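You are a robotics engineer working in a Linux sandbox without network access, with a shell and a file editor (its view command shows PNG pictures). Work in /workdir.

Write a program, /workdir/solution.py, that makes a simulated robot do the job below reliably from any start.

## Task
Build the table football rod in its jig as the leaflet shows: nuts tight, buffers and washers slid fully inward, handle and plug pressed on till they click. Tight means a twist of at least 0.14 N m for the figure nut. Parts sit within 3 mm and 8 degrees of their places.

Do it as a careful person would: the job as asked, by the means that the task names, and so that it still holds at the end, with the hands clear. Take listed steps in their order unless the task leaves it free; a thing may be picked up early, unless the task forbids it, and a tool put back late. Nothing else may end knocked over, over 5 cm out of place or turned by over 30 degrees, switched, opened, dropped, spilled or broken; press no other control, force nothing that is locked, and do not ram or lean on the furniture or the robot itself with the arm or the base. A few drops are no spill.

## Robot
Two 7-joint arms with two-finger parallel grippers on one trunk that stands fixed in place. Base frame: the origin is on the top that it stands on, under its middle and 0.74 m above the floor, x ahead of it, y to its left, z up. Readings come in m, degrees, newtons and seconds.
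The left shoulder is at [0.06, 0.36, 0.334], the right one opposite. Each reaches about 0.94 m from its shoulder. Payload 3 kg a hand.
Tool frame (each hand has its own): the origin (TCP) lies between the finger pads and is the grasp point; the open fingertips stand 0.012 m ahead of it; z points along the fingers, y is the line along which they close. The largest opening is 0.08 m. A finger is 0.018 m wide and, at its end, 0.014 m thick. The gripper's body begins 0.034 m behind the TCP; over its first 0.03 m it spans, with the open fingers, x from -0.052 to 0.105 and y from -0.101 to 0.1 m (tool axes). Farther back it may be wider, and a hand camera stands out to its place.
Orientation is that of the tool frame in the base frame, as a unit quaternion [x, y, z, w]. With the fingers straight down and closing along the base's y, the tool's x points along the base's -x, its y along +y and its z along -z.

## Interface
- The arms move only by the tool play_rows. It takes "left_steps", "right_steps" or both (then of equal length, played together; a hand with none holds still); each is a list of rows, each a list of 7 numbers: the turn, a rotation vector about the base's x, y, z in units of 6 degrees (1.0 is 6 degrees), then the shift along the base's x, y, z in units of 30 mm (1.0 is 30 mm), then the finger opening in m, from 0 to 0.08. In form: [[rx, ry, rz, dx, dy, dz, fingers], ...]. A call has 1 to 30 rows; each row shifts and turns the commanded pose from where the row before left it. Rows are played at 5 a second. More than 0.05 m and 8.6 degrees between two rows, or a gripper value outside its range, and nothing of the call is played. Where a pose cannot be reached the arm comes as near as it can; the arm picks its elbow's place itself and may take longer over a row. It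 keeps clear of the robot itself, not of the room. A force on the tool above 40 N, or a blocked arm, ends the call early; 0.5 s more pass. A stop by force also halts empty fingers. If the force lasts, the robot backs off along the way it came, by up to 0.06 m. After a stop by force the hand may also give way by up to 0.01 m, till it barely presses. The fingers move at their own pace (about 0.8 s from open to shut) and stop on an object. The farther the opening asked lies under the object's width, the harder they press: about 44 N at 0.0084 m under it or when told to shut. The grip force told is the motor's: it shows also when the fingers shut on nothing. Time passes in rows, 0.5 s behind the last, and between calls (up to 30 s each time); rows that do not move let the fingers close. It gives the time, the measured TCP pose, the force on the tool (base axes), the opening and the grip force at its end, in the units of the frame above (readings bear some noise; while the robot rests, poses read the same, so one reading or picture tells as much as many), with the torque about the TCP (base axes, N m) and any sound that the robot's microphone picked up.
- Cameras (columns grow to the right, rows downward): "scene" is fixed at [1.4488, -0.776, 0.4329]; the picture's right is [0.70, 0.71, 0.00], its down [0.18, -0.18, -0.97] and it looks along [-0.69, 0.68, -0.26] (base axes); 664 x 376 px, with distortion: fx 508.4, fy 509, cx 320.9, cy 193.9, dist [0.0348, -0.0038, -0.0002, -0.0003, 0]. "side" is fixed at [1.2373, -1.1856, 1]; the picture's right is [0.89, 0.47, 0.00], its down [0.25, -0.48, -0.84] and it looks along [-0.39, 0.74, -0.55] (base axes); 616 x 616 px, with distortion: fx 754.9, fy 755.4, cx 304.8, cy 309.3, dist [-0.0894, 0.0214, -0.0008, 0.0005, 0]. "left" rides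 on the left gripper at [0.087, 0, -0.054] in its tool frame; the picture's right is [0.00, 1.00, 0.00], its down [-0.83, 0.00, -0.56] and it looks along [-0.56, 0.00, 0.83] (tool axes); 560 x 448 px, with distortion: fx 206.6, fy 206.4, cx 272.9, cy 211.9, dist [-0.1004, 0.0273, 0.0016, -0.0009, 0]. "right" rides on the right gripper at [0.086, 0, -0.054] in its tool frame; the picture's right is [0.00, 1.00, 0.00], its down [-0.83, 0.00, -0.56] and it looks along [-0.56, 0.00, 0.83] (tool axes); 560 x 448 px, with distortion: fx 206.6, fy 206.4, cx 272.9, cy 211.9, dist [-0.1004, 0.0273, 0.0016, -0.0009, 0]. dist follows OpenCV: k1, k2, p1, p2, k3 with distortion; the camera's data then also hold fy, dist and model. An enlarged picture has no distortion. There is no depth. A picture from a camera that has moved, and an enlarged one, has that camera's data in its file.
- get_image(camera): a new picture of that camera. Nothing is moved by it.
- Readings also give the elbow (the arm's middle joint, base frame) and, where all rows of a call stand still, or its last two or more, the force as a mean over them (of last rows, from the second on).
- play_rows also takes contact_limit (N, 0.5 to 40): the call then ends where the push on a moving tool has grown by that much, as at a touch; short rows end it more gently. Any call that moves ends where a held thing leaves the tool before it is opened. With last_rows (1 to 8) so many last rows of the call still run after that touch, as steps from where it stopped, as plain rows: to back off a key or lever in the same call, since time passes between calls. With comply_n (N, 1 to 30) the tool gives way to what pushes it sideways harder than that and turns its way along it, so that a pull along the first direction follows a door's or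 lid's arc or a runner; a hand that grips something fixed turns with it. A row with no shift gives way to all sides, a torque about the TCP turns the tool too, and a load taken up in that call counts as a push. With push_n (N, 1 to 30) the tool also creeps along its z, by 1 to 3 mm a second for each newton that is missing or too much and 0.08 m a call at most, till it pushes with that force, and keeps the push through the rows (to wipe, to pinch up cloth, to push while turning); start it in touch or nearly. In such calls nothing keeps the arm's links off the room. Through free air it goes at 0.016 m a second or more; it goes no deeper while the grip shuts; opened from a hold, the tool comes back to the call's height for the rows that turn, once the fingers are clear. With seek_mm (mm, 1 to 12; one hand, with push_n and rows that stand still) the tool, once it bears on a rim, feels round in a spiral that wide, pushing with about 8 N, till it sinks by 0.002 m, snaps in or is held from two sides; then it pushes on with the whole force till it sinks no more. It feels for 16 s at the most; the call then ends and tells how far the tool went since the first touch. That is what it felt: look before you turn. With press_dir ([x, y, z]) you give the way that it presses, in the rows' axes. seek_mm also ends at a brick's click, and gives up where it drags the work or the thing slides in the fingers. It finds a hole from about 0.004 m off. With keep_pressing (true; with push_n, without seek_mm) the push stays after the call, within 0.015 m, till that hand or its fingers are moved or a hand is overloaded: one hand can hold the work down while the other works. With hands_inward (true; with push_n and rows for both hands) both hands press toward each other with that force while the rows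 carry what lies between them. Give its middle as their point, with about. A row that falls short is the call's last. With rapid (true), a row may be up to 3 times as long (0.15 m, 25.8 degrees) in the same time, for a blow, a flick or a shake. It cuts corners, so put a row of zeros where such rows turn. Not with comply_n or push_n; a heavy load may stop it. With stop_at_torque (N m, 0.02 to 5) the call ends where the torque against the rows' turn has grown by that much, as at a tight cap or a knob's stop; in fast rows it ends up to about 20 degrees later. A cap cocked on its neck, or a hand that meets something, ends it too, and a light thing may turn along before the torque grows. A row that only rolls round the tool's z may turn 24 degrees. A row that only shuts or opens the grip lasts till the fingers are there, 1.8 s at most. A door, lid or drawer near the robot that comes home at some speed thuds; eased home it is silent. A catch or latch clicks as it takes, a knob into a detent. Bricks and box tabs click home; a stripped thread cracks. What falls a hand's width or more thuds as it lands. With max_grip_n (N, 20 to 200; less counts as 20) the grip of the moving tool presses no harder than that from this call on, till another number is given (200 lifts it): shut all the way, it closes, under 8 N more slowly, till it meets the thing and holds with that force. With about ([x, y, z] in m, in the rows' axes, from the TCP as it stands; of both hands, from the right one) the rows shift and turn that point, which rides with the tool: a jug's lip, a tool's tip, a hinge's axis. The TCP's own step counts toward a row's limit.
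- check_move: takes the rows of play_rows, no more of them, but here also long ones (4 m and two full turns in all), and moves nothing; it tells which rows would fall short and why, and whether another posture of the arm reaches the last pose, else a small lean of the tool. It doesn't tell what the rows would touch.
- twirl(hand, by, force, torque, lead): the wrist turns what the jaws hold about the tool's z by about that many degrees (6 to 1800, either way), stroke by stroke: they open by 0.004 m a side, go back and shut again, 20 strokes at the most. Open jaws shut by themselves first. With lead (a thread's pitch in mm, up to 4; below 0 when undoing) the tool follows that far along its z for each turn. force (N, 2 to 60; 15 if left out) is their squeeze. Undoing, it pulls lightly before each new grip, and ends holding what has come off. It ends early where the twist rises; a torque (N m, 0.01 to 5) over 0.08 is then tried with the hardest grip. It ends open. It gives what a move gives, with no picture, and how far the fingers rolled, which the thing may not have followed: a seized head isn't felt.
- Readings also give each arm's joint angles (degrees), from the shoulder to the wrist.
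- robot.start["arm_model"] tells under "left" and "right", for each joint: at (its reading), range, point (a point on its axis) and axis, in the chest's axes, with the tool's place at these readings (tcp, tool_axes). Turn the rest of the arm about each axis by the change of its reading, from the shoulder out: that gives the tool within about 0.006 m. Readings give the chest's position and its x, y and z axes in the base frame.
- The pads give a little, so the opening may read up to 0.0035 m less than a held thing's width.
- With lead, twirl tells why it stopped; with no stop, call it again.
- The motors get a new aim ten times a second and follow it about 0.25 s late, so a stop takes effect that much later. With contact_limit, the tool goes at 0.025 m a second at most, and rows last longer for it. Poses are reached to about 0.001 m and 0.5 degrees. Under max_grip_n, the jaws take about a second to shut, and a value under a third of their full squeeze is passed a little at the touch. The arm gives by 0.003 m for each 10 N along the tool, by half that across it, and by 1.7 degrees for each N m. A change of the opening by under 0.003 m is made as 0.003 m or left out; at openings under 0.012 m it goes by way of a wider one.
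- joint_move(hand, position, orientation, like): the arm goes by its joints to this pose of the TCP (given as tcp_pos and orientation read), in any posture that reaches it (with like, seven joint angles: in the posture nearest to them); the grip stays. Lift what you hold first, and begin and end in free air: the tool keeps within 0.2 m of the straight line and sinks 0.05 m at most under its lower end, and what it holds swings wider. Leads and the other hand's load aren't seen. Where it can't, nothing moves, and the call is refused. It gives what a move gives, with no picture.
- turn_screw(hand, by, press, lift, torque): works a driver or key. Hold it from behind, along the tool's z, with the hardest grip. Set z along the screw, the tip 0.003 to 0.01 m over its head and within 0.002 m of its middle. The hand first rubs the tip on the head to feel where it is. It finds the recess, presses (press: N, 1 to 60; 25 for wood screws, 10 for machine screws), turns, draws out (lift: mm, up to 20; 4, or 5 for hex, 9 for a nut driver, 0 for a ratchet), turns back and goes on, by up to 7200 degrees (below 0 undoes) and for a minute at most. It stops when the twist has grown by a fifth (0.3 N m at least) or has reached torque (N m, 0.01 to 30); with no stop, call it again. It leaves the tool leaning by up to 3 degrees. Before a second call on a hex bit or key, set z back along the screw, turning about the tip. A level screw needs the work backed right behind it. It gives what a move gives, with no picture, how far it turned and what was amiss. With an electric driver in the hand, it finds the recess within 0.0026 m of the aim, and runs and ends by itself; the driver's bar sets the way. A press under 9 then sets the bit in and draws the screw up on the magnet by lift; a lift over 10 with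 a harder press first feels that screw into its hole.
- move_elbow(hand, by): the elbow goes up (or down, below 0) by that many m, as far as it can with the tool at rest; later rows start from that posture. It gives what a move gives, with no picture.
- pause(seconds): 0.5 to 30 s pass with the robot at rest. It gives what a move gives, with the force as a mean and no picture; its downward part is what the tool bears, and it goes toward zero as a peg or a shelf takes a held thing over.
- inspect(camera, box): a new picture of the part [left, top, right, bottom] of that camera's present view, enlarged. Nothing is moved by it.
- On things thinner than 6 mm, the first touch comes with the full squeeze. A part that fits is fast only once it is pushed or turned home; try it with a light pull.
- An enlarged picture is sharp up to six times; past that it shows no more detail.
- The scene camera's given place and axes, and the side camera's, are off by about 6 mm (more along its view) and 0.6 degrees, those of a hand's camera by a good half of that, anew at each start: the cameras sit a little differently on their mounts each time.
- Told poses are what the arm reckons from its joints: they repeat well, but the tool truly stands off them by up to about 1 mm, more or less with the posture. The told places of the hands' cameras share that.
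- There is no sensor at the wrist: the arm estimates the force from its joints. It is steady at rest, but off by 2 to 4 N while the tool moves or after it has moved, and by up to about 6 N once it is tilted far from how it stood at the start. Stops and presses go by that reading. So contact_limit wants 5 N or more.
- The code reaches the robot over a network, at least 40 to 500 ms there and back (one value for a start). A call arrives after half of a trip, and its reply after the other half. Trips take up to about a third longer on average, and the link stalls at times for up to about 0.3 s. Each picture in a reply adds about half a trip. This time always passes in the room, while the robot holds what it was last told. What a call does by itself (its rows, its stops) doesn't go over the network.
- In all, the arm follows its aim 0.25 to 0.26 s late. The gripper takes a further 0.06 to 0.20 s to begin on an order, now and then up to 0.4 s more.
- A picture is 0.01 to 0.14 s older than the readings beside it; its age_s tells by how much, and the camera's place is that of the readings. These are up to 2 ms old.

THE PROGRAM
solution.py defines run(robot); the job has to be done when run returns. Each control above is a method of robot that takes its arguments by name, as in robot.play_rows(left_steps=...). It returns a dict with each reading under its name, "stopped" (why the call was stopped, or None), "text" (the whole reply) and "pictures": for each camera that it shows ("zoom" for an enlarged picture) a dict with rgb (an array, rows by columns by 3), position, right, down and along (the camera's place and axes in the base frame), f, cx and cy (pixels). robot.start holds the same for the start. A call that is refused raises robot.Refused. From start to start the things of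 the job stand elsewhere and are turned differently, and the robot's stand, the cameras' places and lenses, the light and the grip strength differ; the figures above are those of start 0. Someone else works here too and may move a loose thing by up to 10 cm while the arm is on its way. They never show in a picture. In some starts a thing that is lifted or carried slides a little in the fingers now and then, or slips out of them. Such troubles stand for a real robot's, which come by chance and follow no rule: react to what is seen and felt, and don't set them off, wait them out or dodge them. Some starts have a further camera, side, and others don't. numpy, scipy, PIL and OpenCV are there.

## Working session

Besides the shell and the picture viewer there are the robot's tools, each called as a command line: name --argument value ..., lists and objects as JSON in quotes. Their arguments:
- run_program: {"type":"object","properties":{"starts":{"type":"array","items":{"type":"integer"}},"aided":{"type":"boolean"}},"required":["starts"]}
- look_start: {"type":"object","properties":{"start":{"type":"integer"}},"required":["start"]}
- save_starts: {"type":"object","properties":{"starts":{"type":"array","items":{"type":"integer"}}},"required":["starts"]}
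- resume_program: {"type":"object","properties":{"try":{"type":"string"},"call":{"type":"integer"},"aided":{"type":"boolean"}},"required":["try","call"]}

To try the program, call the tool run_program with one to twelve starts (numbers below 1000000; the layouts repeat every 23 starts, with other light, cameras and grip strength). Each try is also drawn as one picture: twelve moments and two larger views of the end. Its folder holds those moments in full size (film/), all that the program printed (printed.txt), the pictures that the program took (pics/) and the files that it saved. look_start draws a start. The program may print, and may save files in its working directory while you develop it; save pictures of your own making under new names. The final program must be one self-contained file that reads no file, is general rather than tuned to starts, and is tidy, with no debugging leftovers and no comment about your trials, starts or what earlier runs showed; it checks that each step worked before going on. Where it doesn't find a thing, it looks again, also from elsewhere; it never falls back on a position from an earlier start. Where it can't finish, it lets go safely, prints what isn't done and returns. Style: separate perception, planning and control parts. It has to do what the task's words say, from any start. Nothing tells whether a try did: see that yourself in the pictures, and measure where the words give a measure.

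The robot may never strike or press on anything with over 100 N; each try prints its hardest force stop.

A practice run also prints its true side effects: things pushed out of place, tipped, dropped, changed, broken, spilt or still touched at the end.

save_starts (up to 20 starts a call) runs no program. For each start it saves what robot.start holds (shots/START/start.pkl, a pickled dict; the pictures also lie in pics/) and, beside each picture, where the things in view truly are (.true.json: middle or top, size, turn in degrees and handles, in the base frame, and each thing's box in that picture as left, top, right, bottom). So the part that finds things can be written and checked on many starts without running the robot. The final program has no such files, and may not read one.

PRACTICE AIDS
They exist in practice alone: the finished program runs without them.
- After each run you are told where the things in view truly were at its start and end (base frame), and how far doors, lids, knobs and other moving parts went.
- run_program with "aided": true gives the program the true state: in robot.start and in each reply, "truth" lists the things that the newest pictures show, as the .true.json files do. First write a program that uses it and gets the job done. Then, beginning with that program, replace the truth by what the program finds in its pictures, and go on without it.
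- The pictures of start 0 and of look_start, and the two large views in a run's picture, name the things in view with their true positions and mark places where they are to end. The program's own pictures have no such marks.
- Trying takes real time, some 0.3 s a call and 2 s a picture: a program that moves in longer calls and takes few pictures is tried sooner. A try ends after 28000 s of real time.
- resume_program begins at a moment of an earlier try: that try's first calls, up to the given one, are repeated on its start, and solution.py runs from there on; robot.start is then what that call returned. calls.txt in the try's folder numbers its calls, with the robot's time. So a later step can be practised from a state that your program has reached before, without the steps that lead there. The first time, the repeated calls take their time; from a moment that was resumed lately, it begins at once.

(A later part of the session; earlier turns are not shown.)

```bash
cd /workdir && cat src/b_perception.py
```

```text
# ============================================================================
# Perception
# ============================================================================

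# Each cue is higher on the thing that it names than on what lies around it.
CUES = {"red": lambda r, g, b: r - g,
        "wood": lambda r, g, b: r - b,
        "brass": lambda r, g, b: (r + g) / 2 - b,
        "dark": lambda r, g, b: -(r + g + b) / 3,
        "white": lambda r, g, b: 150 * np.log(r / g) + 45 * np.log(np.minimum(g, 100)),
        "hole": lambda r, g, b: -r}


class View:
    """A picture of a hand camera, with the tool's pose and the camera's mount."""

    def __init__(self, picture, tool, mount, gap):
        self.rgb = picture["rgb"]
        self.focal = np.array([picture["f"], picture.get("fy", picture["f"])])
        self.middle = np.array([picture["cx"], picture["cy"]])
        self.dist = np.array(picture.get("dist", np.zeros(5)), float)
        self.tool, self.mount, self.gap = tool, mount, gap
        self._cues = {}
        self.covers = [self.silhouette(apply(tool, piece.points)) for piece in hand_shape(gap)]

    @property
    def camera(self):
        return self.tool @ self.mount

    @property
    def size(self):
        return np.array(self.rgb.shape[1::-1])

    def pixels(self, local):
        """Pixels of points given in the camera's frame."""
        depth = np.maximum(local[:, 2], 0.005)
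        x, y = np.clip(local[:, 0] / depth, -3, 3), np.clip(local[:, 1] / depth, -3, 3)
        k1, k2, p1, p2, k3 = self.dist
        r2 = x * x + y * y
        radial = 1 + r2 * (k1 + r2 * (k2 + r2 * k3))
        bent = np.c_[x * radial + 2 * p1 * x * y + p2 * (r2 + 2 * x * x),
                     y * radial + p1 * (r2 + 2 * y * y) + 2 * p2 * x * y]
        return bent * self.focal + self.middle

    def project(self, points):
        return self.pixels(apply(inverse(self.camera), points).reshape(-1, 3)).reshape(*points.shape[:-1], 2)

    def cue(self, name):
        if name not in self._cues:
            mixed = CUES[name](*cv2.split(self.rgb.astype(np.float32) + 8))
            self._cues[name] = cv2.GaussianBlur(mixed, (0, 0), 1.0)
        return self._cues[name]

    def silhouette(self, points):
        return hull(self.project(points))[1]

    def behind(self, parts):
        """The same view, in which these parts are known to hide what lies behind them, as the hand does."""
        view = copy.copy(self)
        view.covers = self.covers + [self.silhouette(points) for part in parts for points in part.outlines]
        return view


def sample(image, pixels):
    pixels = pixels.astype(np.float32)
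    return cv2.remap(image, pixels[..., 0], pixels[..., 1], cv2.INTER_LINEAR, borderMode=cv2.BORDER_REPLICATE)


def hull(pixels):
    index = cv2.convexHull(pixels.astype(np.float32), returnPoints=False)[:, 0]
    return index, pixels[index]


def depth_inside(polygon, pixels):
    """How far pixels lie inside a convex polygon; negative outside."""
    edges = np.roll(polygon, -1, axis=0) - polygon
    sizes = np.linalg.norm(edges, axis=1)
    real = sizes > 1e-6
    if not real.any():
        return np.full(len(pixels), -np.inf)
    outward = np.c_[edges[real, 1], -edges[real, 0]] / sizes[real, None]
    return -(pixels @ outward.T - (polygon[real] * outward).sum(axis=1)).max(axis=1)


def outline(view, shape, to_camera, spacing=4.0):
    """Points on the shape's visible outline, as (cue, points in its frame, outward normals)."""
    local = [apply(to_camera, piece.points) for piece in shape]
    hulls = [hull(view.pixels(points)) for points in local]
    found = []
    for piece, points, (index, polygon) in zip(shape, local, hulls):
        if piece.cue is None:
            continue
        if piece.normal is not None:
            sight = points.mean(axis=0)
            if (to_camera[:3, :3] @ piece.normal) @ sight > -0.2 * length(sight):
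                continue
        edges = np.roll(polygon, -1, axis=0) - polygon
        sizes = np.linalg.norm(edges, axis=1)
        run = np.r_[0, np.cumsum(sizes)]
        along = np.arange(spacing / 2, run[-1], max(spacing, run[-1] / 1000))
        k = np.searchsorted(run, along, side="right") - 1
        part = (along - run[k]) / sizes[k]
        pixels = polygon[k] + edges[k] * part[:, None]
        normals = np.c_[edges[k, 1], -edges[k, 0]] / sizes[k, None]
        seen = ((pixels > 4) & (pixels < view.size - 5)).all(axis=1)
        covers = view.covers + [h[1] for other, h in zip(shape, hulls)
                                if other is not piece and other.normal is None and piece.normal is None]
        for cover in covers:
            seen &= depth_inside(cover, pixels + 3 * normals) < -1.5
        a, b = index[k][seen], np.roll(index, -1)[k][seen]
        part = part[seen] * points[a, 2] / (part[seen] * points[a, 2] + (1 - part[seen]) * points[b, 2])
        if len(a):
            on_part = piece.points[a] + (piece.points[b] - piece.points[a]) * part[:, None]
            found.append((piece.cue, on_part, normals[seen]))
    return found


def find_edges(image, pixels, normals, reach):
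    """Along each normal, the offset of the cue's steepest drop, and whether there is one."""
    steps = np.arange(-reach - 1, reach + 1.01, 0.5)
    profile = sample(image, pixels[:, None] + normals[:, None] * steps[:, None])
    drop, steps = (profile[:, :-4] - profile[:, 4:]) / 2, steps[2:-2]
    rows = np.arange(len(pixels))
    best = np.clip(np.argmax(drop * (1 - 0.4 * (steps / reach) ** 2), axis=1), 1, len(steps) - 2)
    for _ in range(3):
        uphill = (drop[rows, best + 1] > drop[rows, best]).astype(int) - (drop[rows, best - 1] > drop[rows, best])
        best = np.clip(best + uphill, 1, len(steps) - 2)
    before, peak, after = drop[rows, best - 1], drop[rows, best], drop[rows, best + 1]
    offset = steps[best] + 0.25 * (before - after) / np.minimum(before - 2 * peak + after, -1e-6)
    return offset, (peak > 1.2) & (peak >= before) & (peak >= after)


def edge_matches(view, shape, to_camera, reach):
    """Outline points, their normals and the edges found for them; also how many were sought."""
    matches, sought = [(np.zeros((0, 3)), np.zeros((0, 2)), np.zeros((0, 2)))], 0
    for cue, points, normals in outline(view, shape, to_camera):
        pixels = view.pixels(apply(to_camera, points))
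        offset, found = find_edges(view.cue(cue), pixels, normals, reach)
        matches.append((points[found], normals[found], (pixels + normals * offset[:, None])[found]))
        sought += len(points)
    return [np.concatenate(column) for column in zip(*matches)], sought


def shifted_matches(view, shape, to_camera, radius):
    """Matches from sliding the whole outline over the picture to where it fits best."""
    groups = outline(view, shape, to_camera, spacing=8.0)
    if not groups:
        return np.zeros((0, 3)), np.zeros((0, 2)), np.zeros((0, 2))
    sight = to_camera[:3, :3] @ np.vstack([g[1] for g in groups]).mean(axis=0) + origin(to_camera)
    reach = min(radius * view.focal[0] / max(sight[2], 0.02), 140.0)
    stride = max(1.5, reach / 30)
    grid = np.arange(-reach, reach + stride, stride)
    slides = np.stack(np.meshgrid(grid, grid), axis=-1).reshape(-1, 2)
    score = -0.02 * sum(len(g[1]) for g in groups) * (slides ** 2).sum(axis=1) / reach ** 2
    for cue, points, normals in groups:
        pixels = view.pixels(apply(to_camera, points))[:, None] + slides
        across = (1.0 + stride) * normals[:, None]
        score += np.tanh((sample(view.cue(cue), pixels - across) - sample(view.cue(cue), pixels + across)) / 15).sum(0)
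    points, normals = (np.vstack([g[k] for g in groups]) for k in (1, 2))
    return points, normals, view.pixels(apply(to_camera, points)) + slides[np.argmax(score)]


def align(views, shape, place, spread, search, reaches):
    """Fits parameters so that the shape's outline lies on the edges in all views.

    place(x, k) gives the shape's pose in camera k; x is expected within spread of zero.
    Each view may stand a little off its told place, and edges may all show a little too far out or in.
    Returns x and, for each view, the share of the outline that met an edge.
    """
    count, wobbles = len(spread), len(views) > 1
    spread = np.r_[spread, [0.2 * MM] * 3 * len(views) * wobbles, 0.3]
    x = np.zeros(len(spread))

    def placed(x, k):
        return shift(*x[count + 3 * k:count + 3 * k + 3 * wobbles]) @ place(x, k)

    def misses(x, matches):
        return [((view.pixels(apply(placed(x, k), points)) - edges) * normals).sum(axis=1) + x[-1]
                for k, (view, (points, normals, edges)) in enumerate(zip(views, matches))]

    def improved(x, matches, scale, weight):
        for _ in range(2):
            miss = np.concatenate(misses(x, matches))
            slope = np.array([np.concatenate(misses(x + 1e-3 * step, matches)) - miss
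                              for step in np.diag(spread)]).T * 1e3
            change = np.zeros(len(x))
            for _ in range(8):
                trust = weight / (1 + ((miss + slope @ change) / scale) ** 2)
                change = -np.linalg.solve(slope.T @ (slope * trust[:, None]) + np.eye(len(x)),
                                          slope.T @ (trust * miss) + x / spread)
            x = x + change * spread
        return x

    if search:
        x = improved(x, [shifted_matches(view, shape, place(x, k), search) for k, view in enumerate(views)], 50, 0.02)
    for reach in reaches:
        matches, sought = zip(*(edge_matches(view, shape, placed(x, k), reach) for k, view in enumerate(views)))
        x = improved(x, matches, max(reach / 4, 0.7), 0.1)
    shares = [(np.abs(miss) < 1.5).sum() / max(total, 20) for miss, total in zip(misses(x, matches), sought)]
    return x[:count], shares


def fit_pose(views, shape, guess, spread, search=5 * MM, axes=np.eye(4), reaches=(12, 8, 5, 3, 3)):
    """The pose near the guess at which the shape matches the views, and the share of outline that matches.

    spread gives the guess's uncertainty along and about the axes, by default those of the base.
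    """
    frame = moved(axes, origin(guess) - origin(axes))
    cameras, within = [inverse(view.camera) @ frame for view in views], inverse(frame) @ guess
    x, shares = align(views, shape, lambda x, k: cameras[k] @ twist(x) @ within, spread, search, reaches)
    return frame @ twist(x) @ within, min(shares)


def held_pose(view, kind, held):
    """The pose in the tool frame of the part between the fingers, or None. It may have slid or swung."""
    shape = kind.shape
    if kind is BUFFER:
        closing = held[1, :3]
        squash = max(0.0, 1 - (view.gap + MM) / np.ptp(kind.points @ closing))
        shape = [Piece(kind.points - squash * np.outer(kind.points @ closing, closing), "dark")]
    tries = [(0, 5 * MM, (1.5 * MM, 0.3 * MM, 0.7 * MM, 0.7, 2, 0.7), 0.0)]
    tries += [(swing, 14 * MM, (6 * MM, 0.3 * MM, 3 * MM, 1.5, 8, 1.5), 0.1) for swing in (0, -15, 15, -30, 30)]
    best, score = None, 0.35
    for swing, search, spread, handicap in tries:
        pose, share = fit_pose([view], shape, view.tool @ turn(y=swing) @ held, spread, search, view.tool)
        if share - handicap > score:
            best, score = inverse(view.tool) @ pose, share - handicap
        if score > 0.8:
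            break
    return best


def calibrate(views, nest):
    """The camera's true mount, and the nest's pose, from views of a nest at different wrist angles."""
    told = views[0].mount
    spread = [5 * MM] * 3 + [0.5] * 3 + [6 * MM] * 3 + [0.1, 0.1, 2.0]

    def place(x, k):
        return inverse(views[k].tool @ told @ twist(x[:6])) @ nest @ twist(x[6:12])

    x, shares = align(views, NEST.shape, place, spread, 16 * MM, (14, 10, 7, 5, 3, 3))
    return told @ twist(x[:6]), nest @ twist(x[6:12]), min(shares)


def ramp(values, low, high):
    return np.clip((values - low) / (high - low), 0, 1)


def narrower(image, cells):
    """The image without its patches that are wider than so many cells."""
    return cv2.morphologyEx(image, cv2.MORPH_TOPHAT, cv2.getStructuringElement(cv2.MORPH_ELLIPSE, (cells, cells)))


def grown(mask, cells):
    return cv2.dilate(mask, cv2.getStructuringElement(cv2.MORPH_ELLIPSE, (2 * cells + 1, 2 * cells + 1)))


class Chart:
    """A picture redrawn as a map of the bench, with its colours sorted by comparing them to the mat's."""

    CELL = 2 * MM
    CORNER = np.array([0.16, -0.64])
    CELLS = (320, 640)

    def __init__(self, view, mat, covers=(), plate=None):
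        """covers are outlines of known things, which are left out; on the plate dark and white tell nothing."""
        self.eye, self.mat, self.level = origin(view.camera), mat, mat + 12 * MM
        cells = np.indices(self.CELLS).reshape(2, -1).T
        points = np.c_[self.CORNER + cells * self.CELL, np.full(len(cells), self.level)]
        pixels = view.project(points)
        seen = ((pixels > 1) & (pixels < view.size - 2)).all(axis=1)
        seen &= np.linalg.norm((points - self.eye)[:, :2], axis=1) < 1.3 * (self.eye[2] - self.level)
        for cover in view.covers:
            seen[seen] = depth_inside(cover, pixels[seen]) < -3
        self.seen = seen.reshape(self.CELLS)
        self.colours = self.sorted_colours(sample(view.rgb, pixels.reshape(*self.CELLS, 2)).astype(np.float32) + 4)
        covered = grown(self.drawn([self.shadow(points) for points in covers]), 2)
        self.colours = {name: image * (1 - covered) for name, image in self.colours.items()}
        if plate is not None:
            for name in ("dark", "white", "other"):
                self.colours[name] *= 1 - grown(self.drawn([self.shadow(plate)]), 3)

    def shadow(self, points):
        """Where the points appear on the map."""
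        return self.eye + (points - self.eye) * (self.eye[2] - self.level) / (self.eye[2] - points[:, 2:])

    def sorted_colours(self, rgb):
        bright = rgb.mean(axis=2)
        redness, yellowness = np.log(rgb[..., 0] / rgb[..., 1]), np.log(rgb[..., 1] / rgb[..., 2])
        lit = self.seen & (bright > 0.65 * np.percentile(bright[self.seen], 75))
        greenest = lit & (redness < np.percentile(redness[lit], 40))
        redness, yellowness = redness - np.median(redness[greenest]), yellowness - np.median(yellowness[greenest])
        mat = (lit & (np.abs(redness) < 0.045) & (np.abs(yellowness) < 0.045)).astype(np.uint8)
        mat = cv2.morphologyEx(mat, cv2.MORPH_OPEN, np.ones((7, 7)))
        self.on_mat = cv2.fillConvexPoly(np.zeros_like(mat), cv2.convexHull(cv2.findNonZero(mat)), 1)
        weight = np.float32(mat + 1e-3 * lit + 1e-6)
        bright /= cv2.GaussianBlur(bright * weight, (0, 0), 12) / cv2.GaussianBlur(weight, (0, 0), 12)
        red = ramp(redness, 0.45, 0.7)
        brass = ramp(yellowness, 0.4, 0.6) * (1 - red)
        wood = ramp(redness, 0.17, 0.25) * ramp(yellowness, 0.1, 0.18) * (1 - red) * (1 - brass)
        grey = (1 - red) * (1 - brass) * (1 - wood)
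        other = np.maximum(ramp(np.hypot(redness, yellowness), 0.04, 0.08), ramp(np.abs(np.log(bright)), 0.35, 0.55))
        colours = {"red": red, "brass": brass, "wood": wood, "other": other,
                   "dark": narrower(grey * ramp(bright, 0.85, 0.5), 29),
                   "white": narrower(grey * ramp(bright, 0.95, 1.25) * ramp(redness, 0.03, 0.07), 17)}
        return {name: np.float32(image * grown(self.on_mat, 3) * self.seen) for name, image in colours.items()}

    @classmethod
    def cells_of(cls, points):
        cells = np.round((points[..., :2] - cls.CORNER) / cls.CELL).astype(int)
        return tuple(np.clip(cells, 0, np.array(cls.CELLS) - 1).T)

    @classmethod
    def drawn(cls, polygons, size=None):
        """The union of convex polygons, on the map's cells or on a patch of that many cells about the origin."""
        image = np.zeros(cls.CELLS if size is None else (size, size), np.uint8)
        corner = cls.CORNER if size is None else -(size // 2) * cls.CELL
        for points in polygons:
            cells = hull((points[:, :2] - corner) / cls.CELL)[1]
            cv2.fillConvexPoly(image, np.round(cells[:, ::-1] * 16).astype(np.int32), 1, shift=4)
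        return image

    def likeness(self, look, pose, colours):
        """For every cell, how well the look in that pose over it matches the colours: 1 at best."""
        outlines = [apply(pose, piece.points) for piece in look]
        size = 2 * int(np.abs(np.vstack(outlines)[:, :2]).max() / self.CELL) + 17
        body = self.drawn(outlines, size)
        around = grown(body, 6) - grown(body, 2)
        scores = []
        for cue in {piece.cue for piece in look}:
            inside = self.drawn([points for points, piece in zip(outlines, look) if piece.cue == cue], size)
            inside = inside if inside.sum() < 100 else cv2.erode(inside, np.ones((3, 3)))
            if cue == "mat":
                scores.append(1 - cv2.filter2D(colours["other"], -1, np.float32(inside / inside.sum())))
            else:
                scores.append(cv2.filter2D(colours[cue], -1, np.float32(inside / inside.sum() - around / around.sum())))
        return (np.mean(scores, axis=0) + np.min(scores, axis=0)) / 2

    def sightings(self, kinds, least=0.45):
        """The parts that seem to show, likeliest first. What an earlier kind explains is hidden from later ones."""
        colours, found = dict(self.colours), []
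        for kind in kinds:
            poses = [turn(z=yaw) @ lie for lie, repeat in kind.lies for yaw in np.arange(0, max(repeat, 1), 7.5)]
            best, which = np.zeros(self.CELLS, np.float32), np.zeros(self.CELLS, int)
            for k, pose in enumerate(poses):
                score = self.likeness(kind.look, pose, colours)
                which[score > best], best = k, np.maximum(best, score)
            while best.max() > least:
                cell = np.unravel_index(np.argmax(best), self.CELLS)
                pose = shift(*(self.CORNER + np.array(cell) * self.CELL), self.mat) @ poses[which[cell]]
                outlines = [apply(pose, piece.points) for piece in kind.look if piece.cue != "mat"]
                middle = (outlines[0][:, 2].min() + outlines[0][:, 2].max()) / 2
                parallax = (self.eye - origin(pose))[:2] * (middle - self.level) / (self.eye[2] - self.level)
                found.append(Part(kind, moved(pose, [*parallax, 0])))
                body = self.drawn(outlines + Part(kind, pose).outlines)
                if best[cell] > 0.7:
                    colours = {name: image * (1 - grown(body, 3)) for name, image in colours.items()}
                best[grown(body, 6) > 0] = 0
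        return found


def shows_stud(view, top_face):
    """Whether bright steel stands in the middle of a figure half's upper face, and not a dark hole."""
    green = view.rgb[..., 1].astype(np.float32)
    middle, around = (np.median(sample(green, view.project(apply(top_face, disc(radius, 0)))[None]))
                      for radius in (1.3, 7))
    return middle > around + 10


def groove_depth(view, handle):
    """How clearly the handle's two grooves show where they belong, toward its +y end."""
    along, around = np.meshgrid(np.arange(0, 48, 0.25), np.radians(np.arange(-25, 26, 5)))
    eye = apply(inverse(handle), origin(view.camera))
    around += np.arctan2(eye[0], eye[2])
    points = np.stack([16 * np.sin(around), along, 16 * np.cos(around)], axis=-1) * MM
    profile = sample(view.rgb.mean(axis=2, dtype=np.float32), view.project(apply(handle, points))).mean(axis=0)
    dips = median_filter(profile, 17, mode="nearest") - profile
    return sum(dips[np.abs(along[0] - groove) < 2.5].max() for groove in (10, 38))


def is_countersunk(view, face):
    """Whether the bore in a nut's face has the wider mouth that belongs at the bottom."""
    middles, rgb = slab((-1, 1), (-1, 1), 0, 0.2)[:, None], cv2.GaussianBlur(view.rgb, (0, 0), 1.0)
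    rings = (apply(face, middles + disc(radius, 0)) for radius in (3.5, 4.1, 4.7))
    inner, outer, beyond = (np.log(sample(rgb, view.project(ring)) + 20.0) for ring in rings)
    on_rim = (np.abs(inner - outer) - np.abs(outer - beyond) > 0.06).any(axis=2)
    return on_rim.mean(axis=1).max() > 0.72


def right_way_round(view, kind, pose):
    """A handle's or nut's outline is the same from both ends; the grooves or the bore tell which is which."""
    if kind is HANDLE:
        return max(pose, pose @ turn(z=180), key=lambda handle: groove_depth(view, handle))
    if kind is NUT:
        sight, overturned = origin(view.camera) - origin(pose), pose @ NUT_FACE @ turn(x=180)
        for facing, averted in ((pose, overturned), (overturned, pose)):
            if sight @ facing[:3, 2] > 0.4 * length(sight):
                return averted if is_countersunk(view, facing @ NUT_FACE) else facing
    return pose


def fit_lying(views, kind, guess, search=5 * MM):
    """Like fit_pose, for a part that may have slid and turned on what it lies on."""
    turns_unseen = any(repeat == 0 and abs(lie[2, :3] @ guess[2, :3]) > 0.95 for lie, repeat in kind.lies)
    rocking = 3.0 if kind is PLUG else 0.1
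    spread = 6 * MM, 6 * MM, 0.1 * MM, rocking, rocking, 0.1 if turns_unseen else 8.0
    return fit_pose(views, [*kind.shape, *kind.stand], guess, spread, search)


def recognised(view, seen, mat, least):
    """The part that a close-up shows lying where one was seen from afar or earlier, or None."""
    kind, guesses = seen.kind, [seen.pose]
    for lie, repeat in kind.lies:
        yaws = [heading(seen.pose)] if kind.is_long else range(0, max(repeat, 1), 30)
        guesses += [shift(*origin(seen.pose)[:2], mat) @ turn(z=yaw) @ lie for yaw in yaws]
    pose, share = max((fit_lying([view], kind, guess, 9 * MM) for guess in guesses), key=lambda fit: fit[1])
    if kind is FRONT and shows_stud(view, pose @ shift(z=HALF_THICKNESS)):
        kind = BACK
        pose, share = fit_lying([view], kind, pose @ shift(z=HALF_THICKNESS))
    return Part(kind, right_way_round(view, kind, pose)) if share > least else None


def attitudes(seen):
    """Rough ways in which a part may be turned. Of a long one the sighting tells the line along which it lies."""
    along = bearing(seen.pose[:, 0])
    if seen.kind in HALVES:
        angles = (along, along + 180), (0, 22, -22), ALL_ROUND
    elif seen.kind.is_long:
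        angles = (along,), (0,), (0, 22, -22)
    else:
        angles = ALL_ROUND, (0,), (0, 35, -35, 65, -65, 90, -90)
    return [turn(z=z) @ turn(y=y) @ turn(x=x) for z, y, x in itertools.product(*angles)]


def found_astray(views, seen, heights, known):
    """The part, other than the known ones, that close-ups from several sides show near a sighting; or None.

    It may be turned any way and lie at about any of the heights.
    """
    kind, centred = seen.kind, shift(*-seen.kind.middle)
    shape = [Piece(piece.points - kind.middle, piece.cue, piece.normal) for piece in kind.shape]
    fit = partial(fit_pose, views, shape, spread=[12 * MM] * 3 + [12.0] * 3)

    def best(fits):
        new = [each for each in fits if not any(map(Part(kind, each[0] @ centred).is_at, known))]
        return sorted(new, key=lambda each: -each[1])

    fits = best(fit(shift(*seen.middle[:2], height) @ attitude, search=35 * MM, reaches=(24, 12, 6))
                for height in heights for attitude in attitudes(seen))
    pose, share = (best(fit(pose, search=0) for pose, _ in fits[:8]) or [(seen.pose, 0)])[0]
    pose = spun_toward(kind, pose, UP) @ centred
    as_seen, share_as_seen = fit_lying(views, kind, seen.pose)
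    if share_as_seen > share - 0.1:
        pose, share = as_seen, share_as_seen
    for view in views:
        pose = right_way_round(view, kind, pose)
    return Part(kind, pose, studied=True) if share > 0.5 else None


def cross_hole(view, guess, reach=9):
    """The middle of the mouth of one of the rod's cross holes, or None if none shows within reach millimetres.

    The guess lies on the rod's axis, with y along the rod and z along the hole. Chrome mirrors
    the room in streaks along the rod, and the hole's rim is the one thing that cuts across them.
    """
    step, half = 0.1, 42
    x, y = np.meshgrid(*[np.arange(-reach - half * step, reach + half * step, step)] * 2)
    points = apply(guess, np.stack([x, y, np.full_like(x, 6.8)], axis=-1) * MM)
    skin = cv2.GaussianBlur(sample(view.rgb, view.project(points)).astype(np.float32), (0, 0), 1.5)
    cuts = np.linalg.norm(np.gradient(skin, axis=0), axis=2)
    cuts /= cuts + 3
    u, v = np.meshgrid(*[np.arange(-half, half + 1) * step] * 2)
    radius = np.hypot(u, v) + 1e-9
    rim, beyond = (np.exp(-((radius - r) / 0.15) ** 2) * np.abs(v) / radius for r in (3.2, 3.9))
    score = cv2.filter2D(cuts, -1, np.float32(rim / rim.sum() - beyond / beyond.sum()))[half:-half, half:-half]
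    best = tuple(np.array(np.unravel_index(np.argmax(score), score.shape)) + half)
    return points[best] if score.max() > 0.2 else None
```

```bash
cd /workdir && cat src/z_debug.py && cat dev/nutloop.py && cat sub.py && cat dev/p3.py && cat dev/lg.sh
```

```text
# ---- development only ----
import pickle, time, traceback
np.set_printoptions(suppress=True, precision=2, linewidth=200)
DBG = {"n": 0}
import builtins
def print(*a, **k):
    s = " ".join(map(str, a))
    if "Counting" in globals() and CALLS["n"]:
        open("log.txt", "a").write(s + "\n")
        if s.startswith((" ", "==", "jig", "rod 3")): return
        s = s[:130]
    builtins.print(s, **k)
def p6(T): return np.r_[origin(T) * 1e3, Rotation.from_matrix(T[:3, :3]).as_euler("xyz", degrees=True)]
def d6(a, b):
    d = difference(a, b); return np.r_[d[:3] * 1e3, d[3:]]
def save_view(v, tag):
    DBG["n"] += 1
    ok, png = cv2.imencode(".png", v.rgb)
    pickle.dump(dict(png=png, f=v.focal[0], fy=v.focal[1], cx=v.middle[0], cy=v.middle[1], dist=v.dist, tool=v.tool, mount=v.mount, gap=v.gap), open(f"v{DBG['n']:03d}_{tag}.pkl", "wb"))
def load_view(f):
    d = pickle.load(open(f, "rb")); d["rgb"] = cv2.imdecode(d["png"], 1); return View(d, d["tool"], d["mount"], d["gap"])
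def overlay(v, shape, to_camera):
    im = v.rgb[:, :, ::-1].copy()
    for h in v.covers: cv2.polylines(im, [np.round(np.clip(h, -3000, 3000)).astype(np.int32)], True, (255, 200, 0), 1)
    for cue, P, N in outline(v, shape, to_camera):
        q = v.pixels(apply(to_camera, P)); o, ok = find_edges(v.cue(cue), q, N, 3)
        for a, g in zip(q, ok & (abs(o) < 1.5)): cv2.circle(im, tuple(np.round(a * 16).astype(int)), 14, (0, 255, 0) if g else (255, 0, 255), -1, cv2.LINE_AA, 4)
    return cv2.resize(im, (560, 448))
_align = align
def align(views, shape, place, spread, search, *a):
    x, shares = _align(views, shape, place, spread, search, *a)
    DBG["share"] = shares
    if DBG.get("draw", True):
        T = [overlay(v, shape, place(x, k)) for k, v in enumerate(views)]
        DBG["f"] = DBG.get("f", 0) + 1
        cv2.putText(T[0], f"fit{DBG['f']} " + " ".join(f"{s:.2f}" for s in shares), (4, 30), 0, .6, (0, 255, 255), 2)
        if len(T) > 3:
            T += [T[0] * 0] * (-len(T) % 3); im = np.vstack([np.hstack(T[i:i + 3]) for i in range(0, len(T), 3)])
        else: im = np.hstack(T)
        cv2.imwrite(f"fit{DBG['f']:03d}.jpg", im)
    DBG["x"] = x
    return x, shares
_pic, _close = Arm.picture, Arm.close_up
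def _p(self):
    v = _pic(self); save_view(v, self.name + "_full"); return v
def _c(self, *a, **k):
    v = _close(self, *a, **k); save_view(v, self.name + "_zoom"); return v
Arm.picture, Arm.close_up = _p, _c
def show(arm, tag=""):
    r = arm.readings; h = arm.name
    print(tag, h, "t", r["t"], origin(arm.pose) * 1e3, "err", d6(arm.pose, arm.aim), "F", arm.force, "T", r[h + "_ft_torque"], "gap", arm.gap, r[h + "_finger_force"], "STOP" if r["stopped"] else "")
import base64, zlib, copy
KINDS = {k.name: k for k in list(globals().values()) if isinstance(k, Kind)}
def _flat(o, memo):
    if isinstance(o, Kind): return ("@kind", o.name)
    if isinstance(o, type): return None
    if isinstance(o, Counting): return ("@robot",)
    if type(o).__name__ in ("Job", "Arm", "Bench", "Part", "Load", "Grip"):
        if id(o) in memo: return ("@ref", id(o))
        memo[id(o)] = 1
        return ("@obj", type(o).__name__, id(o), {k: _flat(v, memo) for k, v in vars(o).items() if k not in ("readings", "lens")})
    if isinstance(o, list): return ("@list", [_flat(v, memo) for v in o])
    if isinstance(o, dict): return ("@dict", [(_flat(k, memo), _flat(v, memo)) for k, v in o.items()])
    if isinstance(o, tuple): return ("@tuple", [_flat(v, memo) for v in o])
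    return o
def _unflat(o, memo, robot):
    if not isinstance(o, tuple): return o
    U = lambda v: _unflat(v, memo, robot)
    if o[0] == "@kind": return KINDS[o[1]]
    if o[0] == "@robot": return robot
    if o[0] == "@ref": return memo[o[1]]
    if o[0] == "@list": return [U(v) for v in o[1]]
    if o[0] == "@tuple": return tuple(U(v) for v in o[1])
    if o[0] == "@dict": return {U(k): U(v) for k, v in o[1]}
    x = memo[o[2]] = object.__new__(globals()[o[1]])
    for k, v in o[3].items(): setattr(x, k, U(v))
    return x
def checkpoint(job, tag, quiet=False):
    st = dict(job=_flat(job, {}), lens=[({k: v for k, v in a.lens.items() if k != "rgb"}, a.lens["rgb"].shape) for a in job.arms],
              readings={k: v for k, v in job.left.readings.items() if k not in ("pictures", "truth", "arm_model")}, n=CALLS["n"], step=tag, dbg={k: DBG.get(k, 0) for k in "nf"})
    open(f"ck_{CALLS['n']}.txt", "w").write(base64.b64encode(zlib.compress(pickle.dumps(st))).decode())
    print(f"== {tag} (call {CALLS['n']} t {job.left.readings['t']} v{DBG['n']} fit{DBG.get('f', 0)})")
CALLS = {"n": 0}
class Counting:
    def __init__(self, robot): self._r = robot; self.start = robot.start; self.Refused = robot.Refused
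    def __getattr__(self, k):
        f = getattr(self._r, k)
        def g(*a, **kw):
            CALLS["n"] += 1; r = f(*a, **kw)
            if "left_joint angles" in r: open("joints.txt", "a").write(f"{CALLS['n']} {k} {r['t']} " + " ".join(f"{h[0].upper()} {np.round(r[h + '_joint angles']).astype(int)} {np.round(np.array(r[h + '_tcp_pos']) * 1e3).astype(int)} e{np.round(np.array(r[h + '_elbow']) * 1e3).astype(int)}" for h in ("right", "left")) + "\n")
            if k not in ("get_image", "inspect") or "heard" in r["text"]:
                extra = [l for l in r["text"].split("\n") if l.strip() and not l.startswith(("left_", "right_", "left joints", "right joints", "chest", "t:", "stops so far"))]
                if extra and DBG.get("say", True): print(f"   [{CALLS['n']} {k} t={r.get('t')}]", " | ".join(extra).replace("the commanded pose now lies on the row's line, as far along as the tool got", "").replace("the force on the tool changed by as much as was asked", "touch")[:300])
                if "heard" in r["text"] and not DBG.get("hk"): DBG["hk"] = 1; print("   keys", {k: v for k, v in r.items() if "hear" in k or "sound" in k})
            return r
        return g
def make_job(robot):
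    robot = Counting(robot)
    if "STATE" not in globals(): return Job(robot)
    st = pickle.loads(zlib.decompress(base64.b64decode(STATE)))
    job = _unflat(st["job"], {}, robot)
    for a, (lens, shape) in zip(job.arms, st["lens"]): a.lens, a.readings = dict(lens, rgb=np.zeros(shape, np.uint8)), st["readings"]
    job.setbacks = (Trouble, robot.Refused, cv2.error, ValueError, LookupError)
    CALLS["n"] = st["n"]; DBG["from"] = st["step"]; DBG.update(st["dbg"])
    return job
_steps, _attempt = Job.steps, Job.attempt
def steps_(self):
    L = _steps(self); names = [s[0] for s in L]
    return L[names.index(DBG.get("from", names[0])):names.index(DBG["to"]) + 1 if "to" in DBG else None]
def attempt_(self, name, *a, **k):
    checkpoint(self, name); r = _attempt(self, name, *a, **k)
    if name == "finding the parts": tell(self)
    return r
Job.steps, Job.attempt = steps_, attempt_
def logged(cls, name, fmt):
    f = getattr(cls, name)
    def g(self, *a, **k):
        r = f(self, *a, **k); print("   " + fmt(self, r, *a)); return r
    setattr(cls, name, g)
logged(Worker, "measure", lambda j, r, arm, kind, guess, *a: f"measure {kind.name} {p6(r)} d {d6(r, guess)} share {min(DBG['share']):.2f} fit{DBG['f']}")
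logged(Worker, "look_at_load", lambda j, r, arm: f"load {p6(r)} held {p6(arm.load.pose)} gap {arm.gap*1e3:.1f} F {arm.force} share {min(DBG['share']):.2f} fit{DBG['f']}")
logged(Job, "look_at_rod", lambda j, r: f"rod {p6(r)} v{DBG['n']}")
logged(Job, "rod_end", lambda j, r, arm: f"rod end {p6(r)}")
logged(Arm, "feel", lambda a, r, goal, *x: f"feel {a.name} at {origin(a.pose)*1e3} short {(origin(goal)-origin(a.pose))*1e3} F {a.force} {'STOP' if r else ''}")
logged(Arm, "press", lambda a, r, *x: f"press at {origin(a.pose)*1e3} F {a.force} clicked {r}")
logged(Worker, "lay_down", lambda j, r, arm, place: f"laid down at {None if place is None else p6(place)}")
logged(Worker, "look_closer", lambda j, r, seen: f"closer {seen.kind.name} {p6(seen.pose)} -> {r and p6(r.pose)} {DBG.get('astray')} v{DBG['n']} fit{DBG['f']}")
logged(Worker, "confirm", lambda j, r, arm, part: f"confirm {part.kind.name} {p6(part.pose)} {r} share {min(DBG['share']):.2f} fit{DBG['f']}")
logged(Worker, "take", lambda j, r, arm, *a: "not taken" if not r else f"took {arm.load.kind.name} {arm.load.grip.point} slant {arm.load.grip.slant} tool {p6(arm.aim)} lean {lean(arm.aim):.0f} held {p6(arm.load.pose)} gap {arm.gap*1e3:.1f}")
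_astray = found_astray
def found_astray(views, seen, *a):
    DBG["draw"] = False; t0 = time.process_time(); p = _astray(views, seen, *a); DBG["draw"] = True; q = p or seen
    DBG["astray"] = f"share {fit_pose(views, q.kind.shape, q.pose, [1e-4] * 3 + [.01] * 3, 0)[1]:.2f} {time.process_time() - t0:.1f}s"
    return p
def tell(job):
    print("jig", p6(job.bench.jig)); print("  " + "; ".join(f"{p.kind.name[-6:]} {p.pose[0,3]*1e3:.1f},{p.pose[1,3]*1e3:.1f},{heading(p.pose):.0f}" + (f" t{tilt(p.pose):.0f}" if tilt(p.pose) > 3 else "") for p in job.bench.loose))

_recover = Worker.recover
def recover_(self):
    _recover(self)
    if self.bench: tell(self)
Worker.recover = recover_
_print = print
def print(*a, **k):
    _print(*a, **k)
    if __import__("sys").exc_info()[0] and not str(a[0]).startswith(" "): _print("   " + traceback.format_exc(limit=-3).replace("\n", "\n   "))
_rec = recognised
def recognised(view, seen, mat, least):
    DBG["draw"] = False; p = _rec(view, seen, mat, least); DBG["draw"] = True
    q = p or seen; sh = fit_pose([view], [*q.kind.shape, *q.kind.stand], q.pose, [1e-4] * 3 + [.01] * 3, 0)[1]
    if p is None or sh < .7: print("  candidate", seen.kind.name, p6(seen.pose)[:2], "->", p and p.kind.name, round(sh, 2), "fit", DBG["f"])
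    return p
def run(robot):
    job = make_job(robot)
    job.left.readings.update({k: v for k, v in robot.start.items() if k != "pictures"})
    for arm in job.arms: arm.lose_aim(); arm.load = None; arm.opening = min(arm.gap, .08)
    rng = np.random.default_rng(SEED); bench = job.bench
    _loose = Worker.loose_parts
    def loose(self, kind):
        L = _loose(self, kind)
        away = [p for p in L if not (abs(p.middle[0] - .66) < .006 and min(abs(p.middle[1] - y) for y in (.01, .06, .11)) < .006)]
        return away or L
    Worker.loose_parts = loose
    job.lift_hands(); job.survey_bench(); tell(job)
    for trial in range(TRIALS):
        got = []
        def step():
            arm = job.fetch(NUT, bench.seat(1), keyed=False); job.look_at_load(arm); got.append(arm)
            v = job.close_up(arm, NUT, arm.pose @ arm.load.pose, .006)
            print("HELD", trial, "sunk", is_countersunk(v, arm.pose @ arm.load.pose @ NUT_FACE), "v", DBG["n"], "t", arm.readings["t"])
        if not _attempt(job, f"trial {trial}", step): print("FAILED", trial); break
        arm = got[-1]; x, y = (rng.uniform(.42, .51), rng.choice([-.08, .07]) + rng.uniform(-.04, .04)) if rng.uniform() < .6 else (rng.uniform(.54, .62), rng.uniform(-.15, .02))
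        arm.travel(tool_down((x, y, .115), tool_yaw(arm.aim)) @ turn(y=rng.uniform(0, 35)), .115, CARRY)
        arm.set_fingers(.035); print(f"drop at {x:.3f} {y:.3f}")
        job.recover()
        print("now", [(p6(p.pose)[:3].round().tolist(), round(tilt(p.pose))) for p in job.loose_parts(NUT)])
A,B,C,D,T,Z=['/workdir/src/'+n for n in('a_model.py','b_perception.py','c_planning.py','d_control.py','e_task.py','z_debug.py')]
def sub(f,a,b,n=1):
    s=open(f).read(); assert s.count(a)>=1,(f,a); assert n!=1 or s.count(a)==1,(s.count(a),a); open(f,'w').write(s.replace(a,b))
def between(f,a,b,new):
    s=open(f).read(); i=s.index(a); j=s.index(b,i+1); open(f,'w').write(s[:i]+new+s[j:])
# planner test: nuts anywhere on the plate
exec(open('/workdir/dev/p1.py').read().split('ims=[]')[0])
def P(x,y,z,r,p,h):
    T=shift(x*MM,y*MM,z*MM); T[:3,:3]=Rotation.from_euler('xyz',[r,p,h],degrees=True).as_matrix(); return T
rng=np.random.default_rng(int(sys.argv[1])); N=int(sys.argv[2])
cases=[(0,P(483.8,-65.8,21.5,0,0,0)),(1,P(461,-80,21.3,0,0,0)),(1,P(487.5,-53,21.3,0,0,0)),(0,P(430,-77,31.3,180,0,0)),(0,P(600,-20,19,180,0,0)),(0,P(600,-20,19.5,90,0,40))] if sys.argv[1]=='0' else []
while len(cases)<N:
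    x,y=rng.uniform(410,516),rng.uniform(-125,115)
    if abs(y+5)<30: continue
    z,r=[(21.3,0),(21.3,0),(31.3,180),(31.8,90)][rng.integers(4)]
    cases.append((rng.integers(3),P(x,y,z,r,0,rng.uniform(0,360) if r==90 else 0)))
for nn,T in cases:
    kind=NUT
    b=Bench(st['jig']); b.on_mat,b.wood=st['on_mat'],st['wood']
    b.loose=[Part(KINDS[n],p) for n,p in st['loose'] if n not in('figure front','figure back')]
    b.rests|=grown(Chart.drawn(b.all_of(ROD)[0].outlines),12)>0
    b.loose=[p for p in b.loose if p.kind is not ROD]
    b.fitted=[Part(K,b.seat(k)) for k in range(3) for K in HALVES]+[Part(ROD,b.seat(1)@BAND_FROM_MIDDLE_HOLE)]+[Part(NUT,raised(b.seat(k),.014)) for k in range(nn)]
    p=Part(kind,T); b.loose.append(p); out=[]; t0=time.time(); seat=b.seat(nn)
    for _ in range(7):
        w=way_to_take(b,arm_at(p.pose,seat),p,fitting_grips(kind)); direct=bool(w)
        arm=arm_at(p.pose); w=w or way_to_take(b,arm,p,shifting_grips(kind))
        if not w:
            d=way_to_drag(b,arm,p)
            if not d: out.append('STUCK'); break
            p.pose=moved(p.pose,d[1]); out.append(f'drag{(d[1][:2]*1e3).round().astype(int)} yaw{tool_yaw(d[0]):.0f}'); continue
        g,tool,o,wo=w
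        out.append(f"{'fit' if direct else 'shift'} {g.slant} yaw{tool_yaw(tool):.0f}"+(f" out{(wo[:2]*1e3).round()}" if wo.any() else ''))
        if direct: break
        b.loose.remove(p); arm.load=Load(kind,inverse(tool)@spun_toward(kind,p.pose,-tool[:3,2]),g,p.pose); q=free_place(b,arm)
        if q is None: out.append('NO PLACE'); break
        r=release_pose(arm.load,q); out.append(f"->{p6(q)[[0,1,3,5]].round().astype(int)} lean{lean(r):.0f} air{(apply(r@arm.load.pose,kind.points)[:,2].min()-b.mat)*1e3:.0f}"); p=Part(kind,q); b.loose.append(p)
    builtins.print(nn,p6(T).round().astype(int)[[0,1,3,5]],f'{time.time()-t0:.0f}s',' '.join('; '.join(out).split()))
#!/bin/bash
# lg.sh run pattern nlines
grep -v "^ *File\|^   *[~^]\|Traceback\|^ *$\|^       \|run_path\|-> None" runs/${1/_/_start}/log.txt | grep -m1 -A${3:-30} -- "$2" | cut -c1-${4:-210}
```

```bash
cd /workdir && ls runs | tail -8; grep -n "fell short" runs/050*/log.txt | head -20 | cut -c1-220; tail -25 runs/050*/joints.txt | cut -c1-110
```

```text
047_start152
047_start153
047_start154
047_start155
047_start156
048_start146
049_start146
050_start146
94:trial 1: the right arm fell short of its goal
103:       raise Trouble(f"the {arm.name} arm fell short of its goal")
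104:   <run_path>.Trouble: the right arm fell short of its goal
109:trial 1: the right arm fell short of its goal
118:       raise Trouble(f"the {arm.name} arm fell short of its goal")
119:   <run_path>.Trouble: the right arm fell short of its goal
122:trial 1: the right arm fell short of its goal
131:       raise Trouble(f"the {arm.name} arm fell short of its goal")
132:   <run_path>.Trouble: the right arm fell short of its goal
135:trial 1: the right arm fell short of its goal
144:       raise Trouble(f"the {arm.name} arm fell short of its goal")
145:   <run_path>.Trouble: the right arm fell short of its goal
148:trial 1: the right arm fell short of its goal
157:       raise Trouble(f"the {arm.name} arm fell short of its goal")
158:   <run_path>.Trouble: the right arm fell short of its goal
161:trial 1: the right arm fell short of its goal
170:       raise Trouble(f"the {arm.name} arm fell short of its goal")
171:   <run_path>.Trouble: the right arm fell short of its goal
665 play_rows 1249.5 R [ 19  19  13 136  -9  26 -51] [486 -86  88] e[ 225 -284  606] L [-24 -18   2 146   1  5
666 play_rows 1254.3 R [ 20  25  11 135 -12  22 -49] [486 -86  52] e[ 247 -274  587] L [-24 -18   2 146   1  5
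667 play_rows 1255.4 R [ 20  25  11 135 -12  22 -49] [486 -86  52] e[ 247 -274  587] L [-24 -18   2 146   1  5
668 play_rows 1259.4 R [ 21  22  11 139 -12  19 -47] [457 -87  52] e[ 235 -274  596] L [-24 -18   2 146   1  5
669 play_rows 1262.2 R [ 20  17  13 141  -9  23 -49] [455 -86  86] e[ 211 -285  613] L [-24 -18   2 146   1  5
670 play_rows 1266.3 R [ 28   4   8 145  -1  31  37] [435 -88 154] e[ 145 -302  644] L [-24 -18   2 146   1  5
672 play_rows 1270.3 R [ 23   4  13 144  -2  32 -52] [430 -81 154] e[ 146 -302  644] L [-24 -18   2 146   1  5
674 play_rows 1283.7 R [ -46   57   73  156 -140   67  119] [410 -88  79] e[ 311 -506  484] L [-24 -18   2 146
676 play_rows 1285.5 R [ -60   64   92  160 -127   71  105] [410 -88 170] e[ 273 -563  475] L [-24 -18   2 146
677 joint_move 1288.9 R [-44 -19  81 161 -35  -6  67] [411 -87 170] e[  52 -240  638] L [-24 -18   2 146   1  
678 play_rows 1290.9 R [-78 -39 119 157 -29 -26  74] [411 -87  71] e[  83 -121  555] L [-24 -18   2 146   1  5
680 play_rows 1292.2 R [-80 -41 121 156 -29 -28  73] [411 -87  63] e[  87 -113  546] L [-24 -18   2 146   1  5
681 play_rows 1295.2 R [-83 -47 125 154 -27 -32  75] [411 -87  36] e[ 93 -91 516] L [-24 -18   2 146   1  52 -
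682 play_rows 1296.8 R [-83 -47 125 154 -27 -32  75] [411 -88  36] e[ 94 -91 516] L [-24 -18   2 146   1  52 -
683 play_rows 1298.9 R [-81 -44 123 156 -28 -30  74] [411 -88  51] e[  91 -102  532] L [-24 -18   2 146   1  5
684 play_rows 1302.8 R [-131  -26  163  119 -158  -33  117] [398 -82 110] e[ 217 -216  582] L [-24 -18   2 146
685 play_rows 1303.8 R [-131  -26  163  119 -158  -33  117] [397 -82 110] e[ 217 -216  582] L [-24 -18   2 146
686 play_rows 1304.9 R [-131  -26  164  119 -158  -33  116] [397 -82 110] e[ 217 -217  582] L [-24 -18   2 146
687 play_rows 1306.4 R [-131  -26  164  119 -158  -33  116] [397 -82 110] e[ 217 -216  582] L [-24 -18   2 146
688 play_rows 1307.2 R [-131  -26  163  119 -158  -33  117] [396 -83 112] e[ 216 -217  583] L [-24 -18   2 146
689 play_rows 1308.0 R [-130  -24  162  120 -158  -33  117] [395 -83 120] e[ 209 -221  589] L [-24 -18   2 146
690 play_rows 1308.9 R [-129  -24  162  120 -158  -33  117] [395 -83 124] e[ 207 -221  591] L [-24 -18   2 146
691 play_rows 1309.7 R [-129  -23  161  121 -158  -33  117] [394 -84 129] e[ 203 -225  594] L [-24 -18   2 146
692 play_rows 1310.5 R [-128  -22  161  122 -158  -33  117] [393 -85 137] e[ 198 -230  600] L [-24 -18   2 146
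693 play_rows 1311.3 R [-128  -21  160  122 -158  -33  117] [392 -86 141] e[ 195 -232  603] L [-24 -18   2 146
```

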